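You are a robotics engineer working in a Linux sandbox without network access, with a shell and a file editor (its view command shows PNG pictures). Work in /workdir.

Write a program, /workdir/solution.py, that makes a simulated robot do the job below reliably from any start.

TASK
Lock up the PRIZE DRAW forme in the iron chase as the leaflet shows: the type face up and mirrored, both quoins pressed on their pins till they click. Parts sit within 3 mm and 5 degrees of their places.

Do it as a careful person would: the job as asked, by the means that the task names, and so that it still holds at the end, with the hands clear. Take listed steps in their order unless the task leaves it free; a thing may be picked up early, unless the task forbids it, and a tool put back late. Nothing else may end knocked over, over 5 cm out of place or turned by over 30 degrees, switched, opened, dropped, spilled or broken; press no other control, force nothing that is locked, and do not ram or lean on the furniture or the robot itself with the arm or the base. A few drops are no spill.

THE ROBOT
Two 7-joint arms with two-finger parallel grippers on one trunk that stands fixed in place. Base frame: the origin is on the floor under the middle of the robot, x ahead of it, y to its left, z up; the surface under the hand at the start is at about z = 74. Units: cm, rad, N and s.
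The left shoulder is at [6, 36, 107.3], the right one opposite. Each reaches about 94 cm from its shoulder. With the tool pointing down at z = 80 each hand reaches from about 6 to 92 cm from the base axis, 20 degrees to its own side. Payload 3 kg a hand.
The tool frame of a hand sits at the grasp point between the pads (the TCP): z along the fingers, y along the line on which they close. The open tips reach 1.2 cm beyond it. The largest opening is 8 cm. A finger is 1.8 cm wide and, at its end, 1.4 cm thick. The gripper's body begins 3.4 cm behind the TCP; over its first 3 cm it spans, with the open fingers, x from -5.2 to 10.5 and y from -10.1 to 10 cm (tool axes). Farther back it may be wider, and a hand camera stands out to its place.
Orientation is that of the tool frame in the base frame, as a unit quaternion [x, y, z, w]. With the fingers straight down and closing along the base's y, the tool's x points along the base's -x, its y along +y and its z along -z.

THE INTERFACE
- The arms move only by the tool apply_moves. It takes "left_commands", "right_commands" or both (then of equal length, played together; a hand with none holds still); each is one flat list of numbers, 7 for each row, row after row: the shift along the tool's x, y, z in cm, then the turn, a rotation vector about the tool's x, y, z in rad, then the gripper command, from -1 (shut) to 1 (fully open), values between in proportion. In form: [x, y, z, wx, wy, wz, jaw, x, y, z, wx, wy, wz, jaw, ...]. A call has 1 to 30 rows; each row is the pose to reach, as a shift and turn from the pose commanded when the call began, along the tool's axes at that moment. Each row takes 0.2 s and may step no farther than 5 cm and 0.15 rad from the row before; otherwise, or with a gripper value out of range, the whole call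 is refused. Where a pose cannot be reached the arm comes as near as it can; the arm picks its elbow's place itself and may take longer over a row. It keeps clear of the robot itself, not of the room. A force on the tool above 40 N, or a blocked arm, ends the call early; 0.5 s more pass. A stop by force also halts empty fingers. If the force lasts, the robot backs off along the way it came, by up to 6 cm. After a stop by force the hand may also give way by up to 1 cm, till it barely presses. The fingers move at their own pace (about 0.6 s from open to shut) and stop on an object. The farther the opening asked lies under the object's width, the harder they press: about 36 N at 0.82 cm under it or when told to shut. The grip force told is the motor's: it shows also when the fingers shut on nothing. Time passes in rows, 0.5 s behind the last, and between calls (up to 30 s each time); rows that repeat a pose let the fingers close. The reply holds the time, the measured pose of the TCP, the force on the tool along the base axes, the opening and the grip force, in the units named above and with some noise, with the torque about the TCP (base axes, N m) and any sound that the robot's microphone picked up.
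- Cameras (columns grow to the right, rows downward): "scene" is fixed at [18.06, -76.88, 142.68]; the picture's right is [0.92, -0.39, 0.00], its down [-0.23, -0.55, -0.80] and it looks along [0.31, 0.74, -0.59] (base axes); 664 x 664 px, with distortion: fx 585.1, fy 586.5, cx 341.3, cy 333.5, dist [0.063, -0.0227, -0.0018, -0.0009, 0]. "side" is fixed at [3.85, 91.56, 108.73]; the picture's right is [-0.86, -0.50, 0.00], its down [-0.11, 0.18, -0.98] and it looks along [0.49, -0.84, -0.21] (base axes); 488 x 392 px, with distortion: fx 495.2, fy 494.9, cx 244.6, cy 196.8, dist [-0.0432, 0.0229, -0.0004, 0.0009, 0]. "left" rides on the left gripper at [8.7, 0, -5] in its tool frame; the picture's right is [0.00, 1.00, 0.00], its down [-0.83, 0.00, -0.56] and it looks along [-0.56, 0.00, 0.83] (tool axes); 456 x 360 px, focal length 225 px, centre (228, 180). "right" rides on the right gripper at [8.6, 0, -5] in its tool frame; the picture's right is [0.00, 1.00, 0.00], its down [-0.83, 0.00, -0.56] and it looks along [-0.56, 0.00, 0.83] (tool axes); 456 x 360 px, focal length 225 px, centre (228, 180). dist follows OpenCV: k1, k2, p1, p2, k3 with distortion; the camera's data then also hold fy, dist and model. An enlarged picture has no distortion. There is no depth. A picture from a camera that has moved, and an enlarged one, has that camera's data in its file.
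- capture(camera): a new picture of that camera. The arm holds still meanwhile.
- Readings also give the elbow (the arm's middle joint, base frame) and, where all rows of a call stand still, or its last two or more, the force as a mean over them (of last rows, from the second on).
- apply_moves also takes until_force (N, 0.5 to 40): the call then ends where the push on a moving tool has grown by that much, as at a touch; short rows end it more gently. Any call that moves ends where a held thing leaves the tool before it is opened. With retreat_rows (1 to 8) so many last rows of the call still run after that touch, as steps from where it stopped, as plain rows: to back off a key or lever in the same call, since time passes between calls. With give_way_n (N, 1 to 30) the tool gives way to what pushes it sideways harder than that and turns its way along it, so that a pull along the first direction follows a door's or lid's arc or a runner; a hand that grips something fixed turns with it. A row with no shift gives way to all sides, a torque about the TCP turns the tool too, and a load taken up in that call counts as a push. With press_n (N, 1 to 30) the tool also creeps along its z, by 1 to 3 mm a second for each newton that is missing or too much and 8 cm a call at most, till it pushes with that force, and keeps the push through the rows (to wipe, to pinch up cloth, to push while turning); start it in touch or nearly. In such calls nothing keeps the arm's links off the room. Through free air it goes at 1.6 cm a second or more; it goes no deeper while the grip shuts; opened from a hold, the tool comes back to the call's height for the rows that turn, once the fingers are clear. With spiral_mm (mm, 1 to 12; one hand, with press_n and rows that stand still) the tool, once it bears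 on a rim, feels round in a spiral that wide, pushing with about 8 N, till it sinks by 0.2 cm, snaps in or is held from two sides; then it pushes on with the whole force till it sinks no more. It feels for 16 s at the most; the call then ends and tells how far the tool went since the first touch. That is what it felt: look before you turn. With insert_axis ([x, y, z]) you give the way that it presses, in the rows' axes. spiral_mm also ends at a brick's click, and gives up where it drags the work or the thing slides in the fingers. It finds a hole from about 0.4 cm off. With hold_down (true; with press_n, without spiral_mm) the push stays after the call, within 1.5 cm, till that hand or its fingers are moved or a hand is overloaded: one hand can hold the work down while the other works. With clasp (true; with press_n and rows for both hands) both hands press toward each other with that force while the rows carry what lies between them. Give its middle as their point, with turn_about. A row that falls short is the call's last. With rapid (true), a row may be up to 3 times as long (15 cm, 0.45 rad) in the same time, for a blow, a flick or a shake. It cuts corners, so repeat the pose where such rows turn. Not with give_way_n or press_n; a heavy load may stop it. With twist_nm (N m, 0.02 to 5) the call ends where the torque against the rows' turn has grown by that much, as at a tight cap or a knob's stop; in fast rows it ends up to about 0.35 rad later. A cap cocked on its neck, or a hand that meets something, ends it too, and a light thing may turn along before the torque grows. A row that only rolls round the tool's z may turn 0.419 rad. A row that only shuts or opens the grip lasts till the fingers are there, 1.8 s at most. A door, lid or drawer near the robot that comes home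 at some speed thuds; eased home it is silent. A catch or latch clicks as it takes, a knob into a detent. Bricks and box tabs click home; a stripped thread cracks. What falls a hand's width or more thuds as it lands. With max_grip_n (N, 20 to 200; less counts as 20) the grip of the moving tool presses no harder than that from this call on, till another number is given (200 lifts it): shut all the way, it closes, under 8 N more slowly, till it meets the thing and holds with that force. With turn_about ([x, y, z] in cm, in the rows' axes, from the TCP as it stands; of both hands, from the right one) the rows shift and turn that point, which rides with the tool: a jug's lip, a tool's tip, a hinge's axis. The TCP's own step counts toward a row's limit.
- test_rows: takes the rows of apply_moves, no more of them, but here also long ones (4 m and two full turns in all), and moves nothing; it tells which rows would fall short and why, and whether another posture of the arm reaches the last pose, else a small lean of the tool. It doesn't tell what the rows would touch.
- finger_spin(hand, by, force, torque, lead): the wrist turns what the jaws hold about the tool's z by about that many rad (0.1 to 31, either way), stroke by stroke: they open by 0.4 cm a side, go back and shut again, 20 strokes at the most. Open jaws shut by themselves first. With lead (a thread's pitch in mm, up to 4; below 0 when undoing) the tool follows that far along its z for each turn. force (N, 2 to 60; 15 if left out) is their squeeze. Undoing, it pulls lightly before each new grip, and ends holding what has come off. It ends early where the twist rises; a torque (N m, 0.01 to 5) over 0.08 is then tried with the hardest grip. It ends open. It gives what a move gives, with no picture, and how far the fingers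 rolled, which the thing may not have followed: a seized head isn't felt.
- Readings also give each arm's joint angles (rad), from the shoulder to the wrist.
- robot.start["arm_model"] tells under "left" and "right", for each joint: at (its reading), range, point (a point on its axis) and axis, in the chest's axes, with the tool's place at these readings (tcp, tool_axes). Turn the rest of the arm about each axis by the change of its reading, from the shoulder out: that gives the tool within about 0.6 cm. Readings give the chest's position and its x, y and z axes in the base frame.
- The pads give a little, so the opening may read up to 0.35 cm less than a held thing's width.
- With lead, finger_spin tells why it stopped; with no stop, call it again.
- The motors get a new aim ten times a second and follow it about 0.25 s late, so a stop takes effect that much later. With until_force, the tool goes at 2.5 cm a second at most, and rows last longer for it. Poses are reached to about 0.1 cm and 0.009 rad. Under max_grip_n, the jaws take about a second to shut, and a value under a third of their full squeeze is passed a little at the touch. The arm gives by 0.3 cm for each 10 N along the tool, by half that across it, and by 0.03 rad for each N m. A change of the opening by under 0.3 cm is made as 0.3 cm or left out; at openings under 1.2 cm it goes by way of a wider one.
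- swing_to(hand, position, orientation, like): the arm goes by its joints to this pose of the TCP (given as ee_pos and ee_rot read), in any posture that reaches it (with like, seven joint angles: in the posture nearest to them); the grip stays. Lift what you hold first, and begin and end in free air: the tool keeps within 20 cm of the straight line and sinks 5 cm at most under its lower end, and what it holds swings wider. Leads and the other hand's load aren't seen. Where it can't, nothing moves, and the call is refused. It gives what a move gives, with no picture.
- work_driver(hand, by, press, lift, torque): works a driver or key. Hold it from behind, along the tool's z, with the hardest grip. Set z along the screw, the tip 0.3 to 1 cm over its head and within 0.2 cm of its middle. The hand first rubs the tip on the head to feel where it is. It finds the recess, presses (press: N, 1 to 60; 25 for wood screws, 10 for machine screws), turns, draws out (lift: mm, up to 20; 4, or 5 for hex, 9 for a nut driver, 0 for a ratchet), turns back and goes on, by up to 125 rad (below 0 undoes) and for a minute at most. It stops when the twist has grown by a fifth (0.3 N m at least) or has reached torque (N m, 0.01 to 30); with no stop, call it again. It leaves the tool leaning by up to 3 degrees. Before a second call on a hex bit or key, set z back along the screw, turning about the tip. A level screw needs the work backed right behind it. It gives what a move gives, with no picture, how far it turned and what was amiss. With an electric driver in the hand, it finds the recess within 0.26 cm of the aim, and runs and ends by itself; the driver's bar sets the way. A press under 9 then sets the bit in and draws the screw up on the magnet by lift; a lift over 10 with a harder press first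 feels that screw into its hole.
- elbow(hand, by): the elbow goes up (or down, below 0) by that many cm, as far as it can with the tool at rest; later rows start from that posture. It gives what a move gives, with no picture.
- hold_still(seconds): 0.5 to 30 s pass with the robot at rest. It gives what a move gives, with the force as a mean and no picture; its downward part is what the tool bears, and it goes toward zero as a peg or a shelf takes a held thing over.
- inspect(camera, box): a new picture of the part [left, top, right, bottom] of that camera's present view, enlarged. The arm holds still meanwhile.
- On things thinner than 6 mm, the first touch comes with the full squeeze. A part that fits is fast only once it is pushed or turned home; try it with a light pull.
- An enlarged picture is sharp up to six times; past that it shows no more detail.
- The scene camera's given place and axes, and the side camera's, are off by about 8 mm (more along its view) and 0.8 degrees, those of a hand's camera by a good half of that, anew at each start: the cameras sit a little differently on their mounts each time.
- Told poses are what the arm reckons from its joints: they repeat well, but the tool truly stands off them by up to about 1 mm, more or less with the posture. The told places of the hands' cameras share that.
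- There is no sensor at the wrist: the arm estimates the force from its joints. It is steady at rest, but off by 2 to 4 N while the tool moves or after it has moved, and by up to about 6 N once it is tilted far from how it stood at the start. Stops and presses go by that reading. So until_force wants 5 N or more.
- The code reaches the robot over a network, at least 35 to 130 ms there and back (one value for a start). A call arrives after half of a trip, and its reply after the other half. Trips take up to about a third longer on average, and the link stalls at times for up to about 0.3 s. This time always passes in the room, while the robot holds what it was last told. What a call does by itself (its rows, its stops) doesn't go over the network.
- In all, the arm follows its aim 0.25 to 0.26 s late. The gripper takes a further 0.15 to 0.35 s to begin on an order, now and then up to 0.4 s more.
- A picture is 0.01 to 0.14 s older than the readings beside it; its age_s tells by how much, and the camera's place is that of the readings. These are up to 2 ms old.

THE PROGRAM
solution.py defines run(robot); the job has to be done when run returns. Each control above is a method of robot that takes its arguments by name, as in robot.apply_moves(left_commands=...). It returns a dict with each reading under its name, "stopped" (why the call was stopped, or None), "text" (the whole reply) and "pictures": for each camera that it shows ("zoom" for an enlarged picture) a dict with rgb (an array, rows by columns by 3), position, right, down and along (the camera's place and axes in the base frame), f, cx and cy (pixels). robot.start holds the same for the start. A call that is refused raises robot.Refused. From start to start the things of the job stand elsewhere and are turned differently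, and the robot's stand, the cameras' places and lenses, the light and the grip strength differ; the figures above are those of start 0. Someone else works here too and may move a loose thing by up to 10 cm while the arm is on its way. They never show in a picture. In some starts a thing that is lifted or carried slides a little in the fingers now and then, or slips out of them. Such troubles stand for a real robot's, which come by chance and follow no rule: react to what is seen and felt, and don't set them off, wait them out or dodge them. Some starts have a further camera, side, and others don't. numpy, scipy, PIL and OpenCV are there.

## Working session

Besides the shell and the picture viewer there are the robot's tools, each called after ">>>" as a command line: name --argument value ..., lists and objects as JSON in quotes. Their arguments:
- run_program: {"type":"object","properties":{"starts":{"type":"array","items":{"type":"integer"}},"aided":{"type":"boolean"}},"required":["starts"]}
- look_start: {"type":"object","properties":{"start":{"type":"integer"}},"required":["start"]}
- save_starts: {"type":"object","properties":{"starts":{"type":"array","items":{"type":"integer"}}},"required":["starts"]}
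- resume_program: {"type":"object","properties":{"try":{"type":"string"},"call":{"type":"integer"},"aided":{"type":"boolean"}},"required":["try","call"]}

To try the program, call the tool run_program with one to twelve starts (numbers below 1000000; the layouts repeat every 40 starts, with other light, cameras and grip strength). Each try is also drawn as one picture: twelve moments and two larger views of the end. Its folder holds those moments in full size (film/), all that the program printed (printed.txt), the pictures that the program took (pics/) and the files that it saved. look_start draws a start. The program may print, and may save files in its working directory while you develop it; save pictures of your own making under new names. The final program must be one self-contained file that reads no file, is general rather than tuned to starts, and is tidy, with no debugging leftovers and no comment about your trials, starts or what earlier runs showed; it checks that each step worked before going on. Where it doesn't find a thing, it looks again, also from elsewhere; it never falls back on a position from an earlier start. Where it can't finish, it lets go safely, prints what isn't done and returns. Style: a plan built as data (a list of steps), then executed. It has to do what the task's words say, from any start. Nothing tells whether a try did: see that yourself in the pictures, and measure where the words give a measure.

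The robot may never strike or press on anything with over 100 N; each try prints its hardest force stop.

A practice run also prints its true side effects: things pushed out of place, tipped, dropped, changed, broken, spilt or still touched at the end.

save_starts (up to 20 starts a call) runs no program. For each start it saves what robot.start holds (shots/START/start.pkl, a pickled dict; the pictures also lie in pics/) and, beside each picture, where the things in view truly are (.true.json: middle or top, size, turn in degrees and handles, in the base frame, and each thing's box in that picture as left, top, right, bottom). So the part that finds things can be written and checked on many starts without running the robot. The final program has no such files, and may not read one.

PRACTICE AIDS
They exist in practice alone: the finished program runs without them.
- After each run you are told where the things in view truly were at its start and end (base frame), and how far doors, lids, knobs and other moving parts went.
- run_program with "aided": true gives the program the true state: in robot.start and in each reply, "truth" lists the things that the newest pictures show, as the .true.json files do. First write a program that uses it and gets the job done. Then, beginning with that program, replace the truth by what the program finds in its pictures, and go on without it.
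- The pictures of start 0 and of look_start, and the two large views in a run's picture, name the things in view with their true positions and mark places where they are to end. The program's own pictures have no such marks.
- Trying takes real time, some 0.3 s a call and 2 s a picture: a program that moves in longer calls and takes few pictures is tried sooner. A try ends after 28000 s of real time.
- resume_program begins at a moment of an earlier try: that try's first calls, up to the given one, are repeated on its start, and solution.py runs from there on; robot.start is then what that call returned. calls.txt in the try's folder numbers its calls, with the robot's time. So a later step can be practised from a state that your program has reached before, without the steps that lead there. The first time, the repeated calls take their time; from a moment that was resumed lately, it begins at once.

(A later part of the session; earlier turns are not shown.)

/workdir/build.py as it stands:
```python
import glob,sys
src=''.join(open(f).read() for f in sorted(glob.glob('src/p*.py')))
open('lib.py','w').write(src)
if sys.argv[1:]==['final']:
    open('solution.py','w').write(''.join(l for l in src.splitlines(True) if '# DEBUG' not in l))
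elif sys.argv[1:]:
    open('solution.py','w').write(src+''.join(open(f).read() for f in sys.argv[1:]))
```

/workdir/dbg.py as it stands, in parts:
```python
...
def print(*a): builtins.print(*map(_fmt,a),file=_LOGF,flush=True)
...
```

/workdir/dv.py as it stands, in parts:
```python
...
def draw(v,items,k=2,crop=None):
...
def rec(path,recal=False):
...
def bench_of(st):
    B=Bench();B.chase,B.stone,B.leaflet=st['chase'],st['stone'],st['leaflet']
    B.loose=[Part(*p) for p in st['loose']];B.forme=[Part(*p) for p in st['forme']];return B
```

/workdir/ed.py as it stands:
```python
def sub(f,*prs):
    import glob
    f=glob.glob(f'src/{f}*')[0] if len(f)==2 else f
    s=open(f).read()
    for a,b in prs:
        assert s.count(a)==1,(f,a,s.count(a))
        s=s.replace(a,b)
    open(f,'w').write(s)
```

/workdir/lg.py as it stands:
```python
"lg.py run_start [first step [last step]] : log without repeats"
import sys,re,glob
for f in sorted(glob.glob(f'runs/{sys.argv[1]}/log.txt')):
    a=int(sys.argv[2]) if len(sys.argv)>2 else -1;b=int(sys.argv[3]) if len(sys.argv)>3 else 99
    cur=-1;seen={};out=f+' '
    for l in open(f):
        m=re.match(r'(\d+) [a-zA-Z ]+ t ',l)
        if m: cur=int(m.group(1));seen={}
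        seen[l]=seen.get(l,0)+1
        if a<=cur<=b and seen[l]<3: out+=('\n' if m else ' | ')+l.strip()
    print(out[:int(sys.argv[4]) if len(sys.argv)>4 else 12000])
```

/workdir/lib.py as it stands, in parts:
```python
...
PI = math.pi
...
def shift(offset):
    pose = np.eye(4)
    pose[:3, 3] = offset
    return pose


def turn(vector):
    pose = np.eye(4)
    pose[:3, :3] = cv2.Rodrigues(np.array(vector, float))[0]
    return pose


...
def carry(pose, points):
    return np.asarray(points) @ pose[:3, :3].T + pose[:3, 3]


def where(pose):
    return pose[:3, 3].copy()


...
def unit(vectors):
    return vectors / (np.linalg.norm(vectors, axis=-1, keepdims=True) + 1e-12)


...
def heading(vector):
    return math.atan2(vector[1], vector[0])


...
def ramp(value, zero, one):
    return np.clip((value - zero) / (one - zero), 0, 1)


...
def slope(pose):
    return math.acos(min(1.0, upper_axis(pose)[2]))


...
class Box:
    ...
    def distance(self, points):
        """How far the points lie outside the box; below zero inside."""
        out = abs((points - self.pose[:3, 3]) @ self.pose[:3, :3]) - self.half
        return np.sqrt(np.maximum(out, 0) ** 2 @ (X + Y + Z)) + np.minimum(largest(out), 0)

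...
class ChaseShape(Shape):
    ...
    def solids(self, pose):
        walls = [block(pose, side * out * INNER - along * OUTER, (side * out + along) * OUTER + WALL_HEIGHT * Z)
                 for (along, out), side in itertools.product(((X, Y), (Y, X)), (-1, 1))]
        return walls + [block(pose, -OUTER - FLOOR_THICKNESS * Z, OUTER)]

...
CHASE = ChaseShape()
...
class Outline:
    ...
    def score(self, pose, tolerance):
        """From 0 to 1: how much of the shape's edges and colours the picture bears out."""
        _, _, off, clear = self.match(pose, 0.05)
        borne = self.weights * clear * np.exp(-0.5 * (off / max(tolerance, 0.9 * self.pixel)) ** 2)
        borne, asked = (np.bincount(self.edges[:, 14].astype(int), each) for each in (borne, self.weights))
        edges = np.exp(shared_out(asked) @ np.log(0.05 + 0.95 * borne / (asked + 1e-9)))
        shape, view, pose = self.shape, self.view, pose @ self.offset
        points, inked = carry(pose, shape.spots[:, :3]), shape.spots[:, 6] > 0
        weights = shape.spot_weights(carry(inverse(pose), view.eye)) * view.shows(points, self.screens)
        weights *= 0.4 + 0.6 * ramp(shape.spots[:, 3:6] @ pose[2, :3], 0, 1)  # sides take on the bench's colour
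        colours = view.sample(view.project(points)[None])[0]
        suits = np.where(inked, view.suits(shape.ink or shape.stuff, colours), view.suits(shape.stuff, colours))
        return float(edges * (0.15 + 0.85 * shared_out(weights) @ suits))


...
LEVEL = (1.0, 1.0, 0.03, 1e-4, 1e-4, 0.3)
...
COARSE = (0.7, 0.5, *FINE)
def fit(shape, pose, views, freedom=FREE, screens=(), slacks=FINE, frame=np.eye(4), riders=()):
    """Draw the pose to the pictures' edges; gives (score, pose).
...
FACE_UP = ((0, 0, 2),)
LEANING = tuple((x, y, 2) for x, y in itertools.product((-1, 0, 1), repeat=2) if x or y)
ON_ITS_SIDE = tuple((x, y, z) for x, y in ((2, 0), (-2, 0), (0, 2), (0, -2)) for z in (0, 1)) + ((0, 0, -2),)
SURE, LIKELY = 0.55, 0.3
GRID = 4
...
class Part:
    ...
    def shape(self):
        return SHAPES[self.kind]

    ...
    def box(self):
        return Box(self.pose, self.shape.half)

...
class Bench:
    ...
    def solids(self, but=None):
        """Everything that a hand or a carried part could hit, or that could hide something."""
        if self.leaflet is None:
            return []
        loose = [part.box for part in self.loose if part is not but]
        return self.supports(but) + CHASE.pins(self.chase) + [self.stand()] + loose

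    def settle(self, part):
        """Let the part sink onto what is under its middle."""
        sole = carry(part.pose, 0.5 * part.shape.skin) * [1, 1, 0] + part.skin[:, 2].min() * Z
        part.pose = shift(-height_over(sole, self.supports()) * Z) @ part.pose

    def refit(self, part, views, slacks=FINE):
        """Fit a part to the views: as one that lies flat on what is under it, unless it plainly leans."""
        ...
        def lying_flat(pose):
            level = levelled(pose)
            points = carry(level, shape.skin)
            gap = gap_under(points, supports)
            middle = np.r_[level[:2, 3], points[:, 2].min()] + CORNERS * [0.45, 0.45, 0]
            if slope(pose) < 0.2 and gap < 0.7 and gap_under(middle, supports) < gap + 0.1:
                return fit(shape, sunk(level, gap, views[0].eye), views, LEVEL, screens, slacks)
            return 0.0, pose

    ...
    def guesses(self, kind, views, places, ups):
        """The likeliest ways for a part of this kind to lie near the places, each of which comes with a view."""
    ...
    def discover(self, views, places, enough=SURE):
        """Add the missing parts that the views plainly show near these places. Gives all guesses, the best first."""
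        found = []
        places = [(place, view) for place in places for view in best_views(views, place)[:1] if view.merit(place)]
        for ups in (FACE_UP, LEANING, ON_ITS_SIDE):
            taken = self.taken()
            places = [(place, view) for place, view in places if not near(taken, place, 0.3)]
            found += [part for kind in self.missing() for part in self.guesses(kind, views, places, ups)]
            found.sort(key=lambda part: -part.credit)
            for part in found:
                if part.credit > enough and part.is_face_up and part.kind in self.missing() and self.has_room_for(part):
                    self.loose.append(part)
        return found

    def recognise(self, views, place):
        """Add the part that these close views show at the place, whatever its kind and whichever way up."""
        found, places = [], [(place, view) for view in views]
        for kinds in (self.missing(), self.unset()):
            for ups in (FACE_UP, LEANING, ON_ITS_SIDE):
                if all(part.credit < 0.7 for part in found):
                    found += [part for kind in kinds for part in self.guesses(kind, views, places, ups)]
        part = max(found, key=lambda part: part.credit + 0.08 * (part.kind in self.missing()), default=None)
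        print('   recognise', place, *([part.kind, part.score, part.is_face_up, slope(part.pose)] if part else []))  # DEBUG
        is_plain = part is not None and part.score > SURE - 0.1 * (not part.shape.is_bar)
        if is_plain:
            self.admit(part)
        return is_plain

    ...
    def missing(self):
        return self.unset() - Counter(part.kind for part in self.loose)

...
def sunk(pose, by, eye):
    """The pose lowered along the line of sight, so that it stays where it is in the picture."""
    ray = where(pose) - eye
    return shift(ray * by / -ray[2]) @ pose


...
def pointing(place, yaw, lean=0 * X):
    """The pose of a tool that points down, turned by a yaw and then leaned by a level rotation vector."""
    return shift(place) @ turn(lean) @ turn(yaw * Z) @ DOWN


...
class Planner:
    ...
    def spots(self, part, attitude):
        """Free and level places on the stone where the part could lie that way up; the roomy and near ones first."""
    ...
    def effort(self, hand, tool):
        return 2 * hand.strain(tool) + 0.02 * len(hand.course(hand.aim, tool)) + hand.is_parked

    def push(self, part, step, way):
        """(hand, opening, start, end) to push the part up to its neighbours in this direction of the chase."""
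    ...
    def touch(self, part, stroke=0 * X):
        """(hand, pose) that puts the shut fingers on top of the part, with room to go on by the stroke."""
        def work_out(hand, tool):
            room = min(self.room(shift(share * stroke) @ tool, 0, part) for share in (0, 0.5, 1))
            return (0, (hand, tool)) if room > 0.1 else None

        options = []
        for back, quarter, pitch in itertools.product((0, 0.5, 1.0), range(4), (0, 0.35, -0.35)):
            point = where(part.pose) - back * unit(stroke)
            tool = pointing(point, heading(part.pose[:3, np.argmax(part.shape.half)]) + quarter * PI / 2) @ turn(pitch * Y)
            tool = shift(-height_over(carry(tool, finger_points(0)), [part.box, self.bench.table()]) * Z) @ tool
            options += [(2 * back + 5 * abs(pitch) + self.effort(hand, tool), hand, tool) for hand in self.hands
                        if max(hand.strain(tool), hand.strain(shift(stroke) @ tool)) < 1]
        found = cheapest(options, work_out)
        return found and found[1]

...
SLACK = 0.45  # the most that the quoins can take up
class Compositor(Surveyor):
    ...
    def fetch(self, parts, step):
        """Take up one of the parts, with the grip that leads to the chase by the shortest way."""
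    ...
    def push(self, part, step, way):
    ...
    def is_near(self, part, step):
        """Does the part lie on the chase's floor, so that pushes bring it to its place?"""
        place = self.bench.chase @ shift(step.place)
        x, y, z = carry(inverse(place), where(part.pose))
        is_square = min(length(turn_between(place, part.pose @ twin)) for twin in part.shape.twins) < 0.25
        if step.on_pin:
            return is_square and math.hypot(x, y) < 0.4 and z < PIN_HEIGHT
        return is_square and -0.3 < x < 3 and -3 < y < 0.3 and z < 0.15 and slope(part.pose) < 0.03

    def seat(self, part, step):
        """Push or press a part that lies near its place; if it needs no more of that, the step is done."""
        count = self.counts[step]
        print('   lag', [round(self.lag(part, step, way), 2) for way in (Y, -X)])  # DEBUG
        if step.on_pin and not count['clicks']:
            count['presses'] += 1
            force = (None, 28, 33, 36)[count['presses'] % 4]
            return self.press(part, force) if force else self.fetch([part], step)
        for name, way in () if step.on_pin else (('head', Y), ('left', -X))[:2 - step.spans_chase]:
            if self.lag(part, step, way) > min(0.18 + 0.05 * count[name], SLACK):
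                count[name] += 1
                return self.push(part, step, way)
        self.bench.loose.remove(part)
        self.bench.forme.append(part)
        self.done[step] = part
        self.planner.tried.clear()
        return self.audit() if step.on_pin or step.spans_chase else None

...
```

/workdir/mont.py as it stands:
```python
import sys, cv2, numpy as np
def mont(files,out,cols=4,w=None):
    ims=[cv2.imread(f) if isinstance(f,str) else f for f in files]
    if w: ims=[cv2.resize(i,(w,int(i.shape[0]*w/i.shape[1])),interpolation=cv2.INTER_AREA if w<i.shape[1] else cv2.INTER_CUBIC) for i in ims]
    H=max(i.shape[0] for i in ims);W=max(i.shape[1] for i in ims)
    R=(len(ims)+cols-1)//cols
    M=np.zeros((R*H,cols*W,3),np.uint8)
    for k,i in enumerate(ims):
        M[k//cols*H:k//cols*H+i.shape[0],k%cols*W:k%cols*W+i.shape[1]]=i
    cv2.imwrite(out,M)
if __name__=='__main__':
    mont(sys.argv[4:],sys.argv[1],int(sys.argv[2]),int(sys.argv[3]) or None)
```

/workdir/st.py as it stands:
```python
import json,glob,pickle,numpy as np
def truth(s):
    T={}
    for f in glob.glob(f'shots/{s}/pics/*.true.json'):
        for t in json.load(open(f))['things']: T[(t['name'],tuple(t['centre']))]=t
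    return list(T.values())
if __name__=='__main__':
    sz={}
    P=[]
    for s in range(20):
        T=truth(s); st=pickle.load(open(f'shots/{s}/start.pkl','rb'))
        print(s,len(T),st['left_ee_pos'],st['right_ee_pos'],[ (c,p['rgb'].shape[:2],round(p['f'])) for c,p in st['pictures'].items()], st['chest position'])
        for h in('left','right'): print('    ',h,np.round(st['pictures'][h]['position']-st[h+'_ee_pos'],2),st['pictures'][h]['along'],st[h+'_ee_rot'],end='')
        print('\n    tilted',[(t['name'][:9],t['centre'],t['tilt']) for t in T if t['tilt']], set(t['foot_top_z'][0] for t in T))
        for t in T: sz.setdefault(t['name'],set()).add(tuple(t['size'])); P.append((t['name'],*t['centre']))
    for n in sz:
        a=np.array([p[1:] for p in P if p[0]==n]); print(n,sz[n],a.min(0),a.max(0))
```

```bash
cd /workdir && cat > e.py <<'E'
from ed import sub
sub('p2',
("""        weights *= 0.4 + 0.6 * ramp(shape.spots[:, 3:6] @ pose[2, :3], 0, 1)  # sides take on the bench's colour
""","""        upward = ramp(shape.spots[:, 3:6] @ pose[2, :3], 0, 1)
        weights *= upward + (1 - upward) * (0.08 if shape.stuff == 'metal' else 0.4)  # sides mirror what is near them
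"""))
sub('p3',
("""ON_ITS_SIDE = tuple((x, y, z) for x, y in ((2, 0), (-2, 0), (0, 2), (0, -2)) for z in (0, 1)) + ((0, 0, -2),)
""","""ON_ITS_SIDE = (*[(x, y, z) for x, y in ((2, 0), (-2, 0), (0, 2), (0, -2)) for z in (0, 1)], (0, 0, -2))
PROPPED = (*[(x, y, 0) for x in (2, -2) for y in (1, -1)], (2, 0, -1), (-2, 0, -1), (0, 1, -2), (0, -1, -2))
"""),
("""            for ups in (FACE_UP, LEANING, ON_ITS_SIDE):
                if all(""","""            for ups in (FACE_UP, LEANING, ON_ITS_SIDE, PROPPED):
                if all("""),
("""part.score > SURE - 0.1 * (not part.shape.is_bar)
""","""part.score > SURE + 0.1 * (part.shape.is_bar - (part.kind in self.missing()))
"""),
("""                return fit(shape, sunk(level, gap, views[0].eye), views, LEVEL, screens, slacks)
""","""                score, level = fit(shape, sunk(level, gap, views[0].eye), views, LEVEL, screens, slacks)
                return score * (0.5 + 0.5 * ramp(self.overlap(carry(level, shape.skin)), 0.6, 0.3)), level
"""),
('''    def settle(self, part):''','''    def overlap(self, points):
        """How deep the points reach into the chase's walls."""
        return -min(box.distance(points).min() for box in CHASE.solids(self.chase))

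    def settle(self, part):'''))
sub('p6',
("""        for back, quarter, pitch in itertools.product((0, 0.5, 1.0), range(4), (0, 0.35, -0.35)):
            point = where(part.pose) - back * unit(stroke)
            tool = pointing(point, heading(part.pose[:3, np.argmax(part.shape.half)]) + quarter * PI / 2) @ turn(pitch * Y)
""","""        ahead, yaw = unit(stroke), heading(part.pose[:3, np.argmax(part.shape.half)])
        for back, aside, quarter, pitch in itertools.product((0, 0.5, 1.0), (0, 0.5, -0.5), range(4), (0, 0.35, -0.35)):
            point = where(part.pose) - back * ahead + aside * np.cross(Z, ahead)
            tool = pointing(point, yaw + quarter * PI / 2) @ turn(pitch * Y)
"""),
("""            options += [(2 * back + 5 * abs(pitch) + self.effort(hand, tool), hand, tool) for hand in self.hands
""","""            cost = 2 * back + 5 * abs(aside) + 5 * abs(pitch)
            options += [(cost + self.effort(hand, tool), hand, tool) for hand in self.hands
"""))
sub('p7',
("""        return is_square and -0.3 < x < 3 and""","""        return is_square and -0.3 < x < (SLACK if step.spans_chase else 3) and"""),
("""                return self.push(part, step, way)
""","""                return self.push(part, step, way) if count[name] % 6 else self.fetch([part], step)
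"""))
E
python e.py; python build.py; cat > e.py <<'E'
from dv import *
V,B,R=rec('027_start46');B=bench_of(R['snap']['9']);B.loose=[p for p in B.loose if p.kind!='quad']
P=np.array([59.19,11.33,77.07]);vs=V[87:90]
t=time.time();B.recognise(vs,P);print(time.time()-t)
del V,R
for run in('027_start41','027_start42'):
    V,B,R=rec(run);B=bench_of(R['snap']['15']);B.loose=[p for p in B.loose if p.kind!='long bar']
    vs=[v for v in V if v.tag=='15'];print([(v.n,round(v.time),round(v.focal)) for v in vs][:12])
    P=np.array([43.5,2.5,77])
    B.recognise(vs[3:7],P)
    F=sorted([g for ups in(FACE_UP,LEANING,ON_ITS_SIDE) for g in B.guesses('long bar',vs[3:7],[(P,v) for v in vs[3:7]],ups)]+[p for p in B.loose if p.kind=='long bar'],key=lambda g:-g.score)
    for g in F[:3]: print(round(g.score,2),where(g.pose),g.pose[2,:3])
    cv2.imwrite(f'v/{run}.png',np.hstack([draw(v,[(F[0].shape,F[0].pose)],1) for v in vs[3:6]]))
    del V,R
cv2.imwrite('v/a.png',np.vstack([cv2.imread(f'v/027_start4{k}.png') for k in(1,2)]))
E
python e.py; python lg.py 027_start42 15 15 1400
```

```text
   recognise [59.19 11.33 77.07] quad 0.529598927454512 False 0.3415500206707267
9.983410596847534
[(130, 922, 225), (131, 937, 343), (132, 937, 225), (133, 944, 336), (134, 947, 337), (135, 953, 337), (136, 975, 239), (137, 989, 328), (138, 992, 376), (139, 993, 378)]
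   recognise [43.5  2.5 77. ] long bar 0.4461314067176305 True 0.2048842412870246
0.45 [42.798  2.5   77.456] [-0.026 -0.202  0.979]
0.45 [42.798  2.5   77.456] [-0.026 -0.202  0.979]
0.34 [42.812  3.878 77.432] [0.025 0.199 0.98 ]
[(120, 843, 239), (121, 858, 346), (122, 858, 225), (123, 866, 343), (124, 869, 342), (125, 875, 340), (126, 878, 339), (127, 882, 339), (128, 885, 342), (129, 888, 342), (130, 895, 339), (131, 897, 339)]
   recognise [43.5  2.5 77. ] long bar 0.6920273728273065 True 0.10200465811611724
0.69 [43.247  2.601 77.363] [-0.066  0.077  0.995]
runs/027_start42/log.txt 
15 long bar t 831.1 pic 120 | grasp right [-9.55 0 1.29] lean 0 open 3.39 | hover 0.91 [0.05 -0.07 -0.02] 0 | rival 0.787 | width -0.07 | long bar: INJECT [1.49 -5.63 5.49] | long bar: dropped | recognise [43.47 2.36 77.4] long bar 0.406 True 0.0951 | recognise [43.42 -8.51 76.37] long bar 0.193 True 0.469 | recognise [43.57 -0.41 77.82] long bar 0.435 True 0.159 | recognise [43.63 -4.26 77.79] long bar 0.267 False 0.178 | unwind right [2.74 0.94 -1.79 2.62 1.01 0.89 0.19] | -> [1.42 -1.08 -1.26 2.13 -1 1.55 -0.32] | recognise [43.38 10.78 77.8] long bar 0.209 True 0.387 | recognise [43.45 6.67 77.72] long bar 0.365 False 1.12e-07 | recognise [33.69 7.51 74.83] long bar 0.273 True 0.586 | grasp left [10.99 0 1.29] lean 0.19 open 2.79 | hover 0.69 [0.17 0.11 -0.01] 0.122 | rival 1.07 | long bar: a closer look shows how the long bar truly lies | grasp right [10.99 -0.84 0] lean 0.08 open 3.27 | hover 0.66 [-0.06 -0.3 0.33] 0.083 | rival 0 | width -0.05 | in hand 0.95 0.95 [0.08 0 0.02] [0.02] | handover right [10.92 -0.67 -0.01] [-4.78 0 0.79] | width -0.07 | lay left [51.16 31.05 76.15] 0 0 | in hand 0.92 0.92 [0.06 0 0] [0.01] | seen 0.95 0 | grasp left [9.55 0 1.29] lean 0 open 3.39 |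 hover 0.95 [-0.01 0.01 0] 0 | in hand 0.96 0.96 [0.02 -0.01 -0.04] [-0.01] | chase 0.83 [0.01 0.14 0] 0.0035 | landing [-0.23 0.16 0.74] | chase 0.8 [0 0.1 0] 0.0009 | s
```

View /workdir/v/a.png

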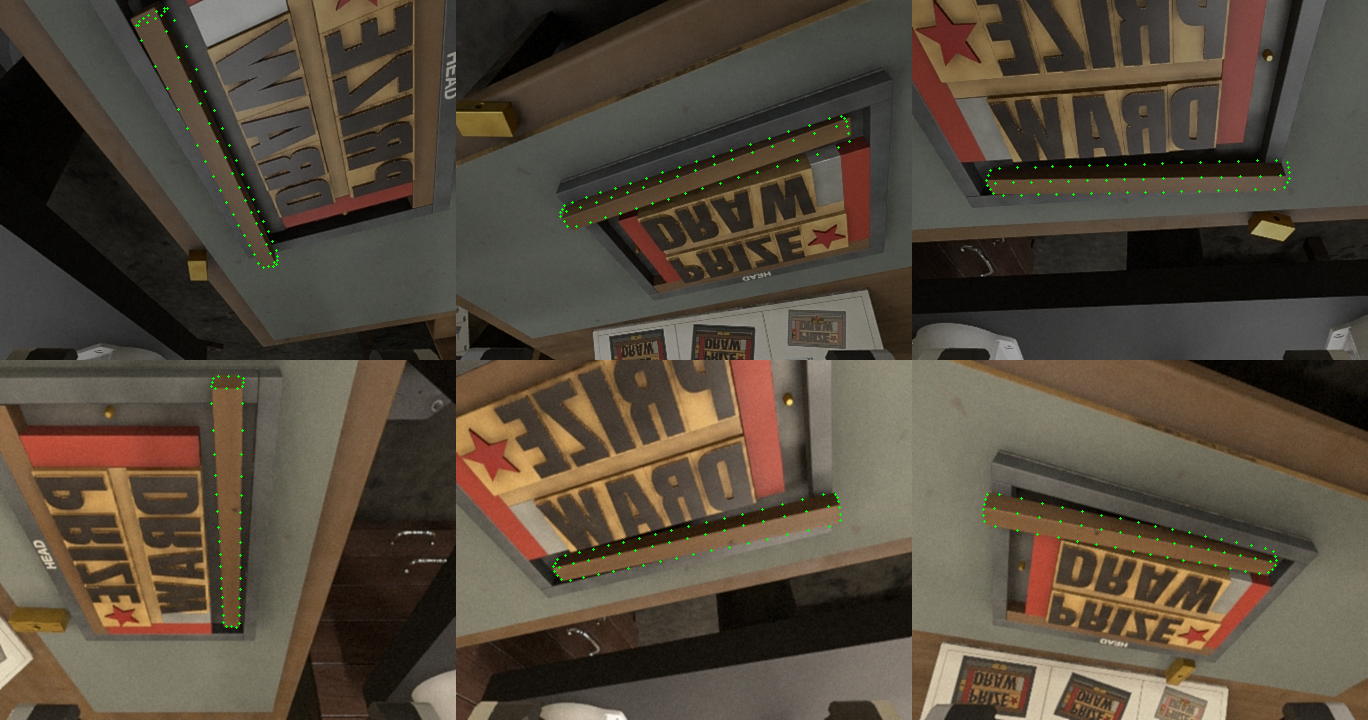

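```bash
cd /workdir && cat > e.py <<'E'
from ed import sub
sub('p3',
("""            fits += [lying_flat(pose), (score * rests * (0.7 + 0.3 * ramp(slope(pose), 0.05, 0.25)), pose)]
""","""            rise = min(abs(each[2, np.argmax(shape.half)]) for each in (pose, part.pose)) * 2 * shape.half.max()
            plainly = max(ramp(slope(pose), 0.05, 0.25), ramp(rise, 0.7, 1.2))
            fits += [lying_flat(pose), (score * rests * (0.7 + 0.3 * plainly), pose)]
"""))
E
python e.py; python build.py; cat > e.py <<'E'
from dv import *
V,B,R=rec('027_start41');B=bench_of(R['snap']['15']);B.loose=[p for p in B.loose if p.kind!='long bar']
B.recognise(V[133:136],np.array([42.61,2,77.59]));p=B.loose[-1]
def sh(): print(round(p.score,2),where(p.pose),p.pose[2,:3])
sh();B.refit(p,[V[136]]);sh();B.refit(p,V[133:137]);sh()
p.pose=shift([2.2,0,0])@p.pose;B.refit(p,[V[137]]);sh();B.refit(p,V[137:140],COARSE);sh()
E
python e.py; cat t_det2.py | head -30
```

```text
   recognise [42.61  2.   77.59] long bar 0.5954078572776784 True 0.07345350094532249
0.6 [42.684  2.856 77.355] [-0.061 -0.041  0.997]
0.82 [42.553  3.67  76.339] [-0. -0.  1.]
0.44 [42.542  3.674 76.339] [-0. -0.  1.]
0.33 [44.335  3.418 76.339] [-0. -0.  1.]
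0.75 [44.517  2.816 77.279] [-0.047 -0.133  0.99 ]
from dv import *
from t_det import report
import io,contextlib
def one(path):
    if path in('010_start12','010_start16'): return ''
    with contextlib.redirect_stdout(io.StringIO()): V,B,R=rec(path,path<'012')
    s=int(path.split('start')[1])
    if 'snap' in R and '0' in R['snap']: B=bench_of(R['snap']['0'])
    B.loose=[];B.stone[2,3]=B.chase[2,3]-.4
    V=[v for v in V if v.tag=='stock'];k=max(i for i in range(1,24) if length(V[i].eye-V[i-1].eye)<.3 and V[i].focal>1.3*V[0].focal)
    t=time.time();found=B.discover(V[k+1:k+16],B.places())
    sus=[]
    for p in found:
        if B.missing() and B.has_room_for(p) and p.score>.1 and all(length(where(p.pose)-where(q.pose))>2.5 for q in sus): sus.append(p)
    return report(s%40,B,found)+f' {time.time()-t:.0f}s {dict(B.missing())} '+' '.join(f'{p.kind}{p.score:.2f}@{p.pose[0,3]:.0f},{p.pose[1,3]:.0f}' for p in sus[:6])
if __name__=='__main__':
    from multiprocessing import Pool
    cv2.setNumThreads(1)
    for r in Pool(2).imap(one,[f.split('/')[1] for a in sys.argv[1:] for f in sorted(glob.glob(f'runs/{a}*/R.pkl'))]): print(r,flush=True)
```

```bash
cd /workdir && cat > e.py <<'E'
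from dv import *
import lib
V,B,R=rec('027_start41');B=bench_of(R['snap']['15']);B.loose=[p for p in B.loose if p.kind!='long bar']
B.recognise(V[133:136],np.array([42.61,2,77.59]));p=B.loose[-1];P0=p.pose
_f=lib.fit
def f(*a,**k):
    s,P=_f(*a,**k);print('  fit',round(s,2),where(P),P[2,:3]);return s,P
lib.fit=f
B.refit(p,[V[136]])
cv2.imwrite('v/a.png',np.hstack([draw(V[136],[(p.shape,P)],1.5) for P in(P0,p.pose)]))
E
python e.py
```

```text
   recognise [42.61  2.   77.59] long bar 0.5954078572776784 True 0.07345350094532249
  fit 0.97 [42.578  3.174 76.916] [-0.035 -0.016  0.999]
  fit 0.85 [42.553  3.67  76.339] [-0. -0.  1.]
```

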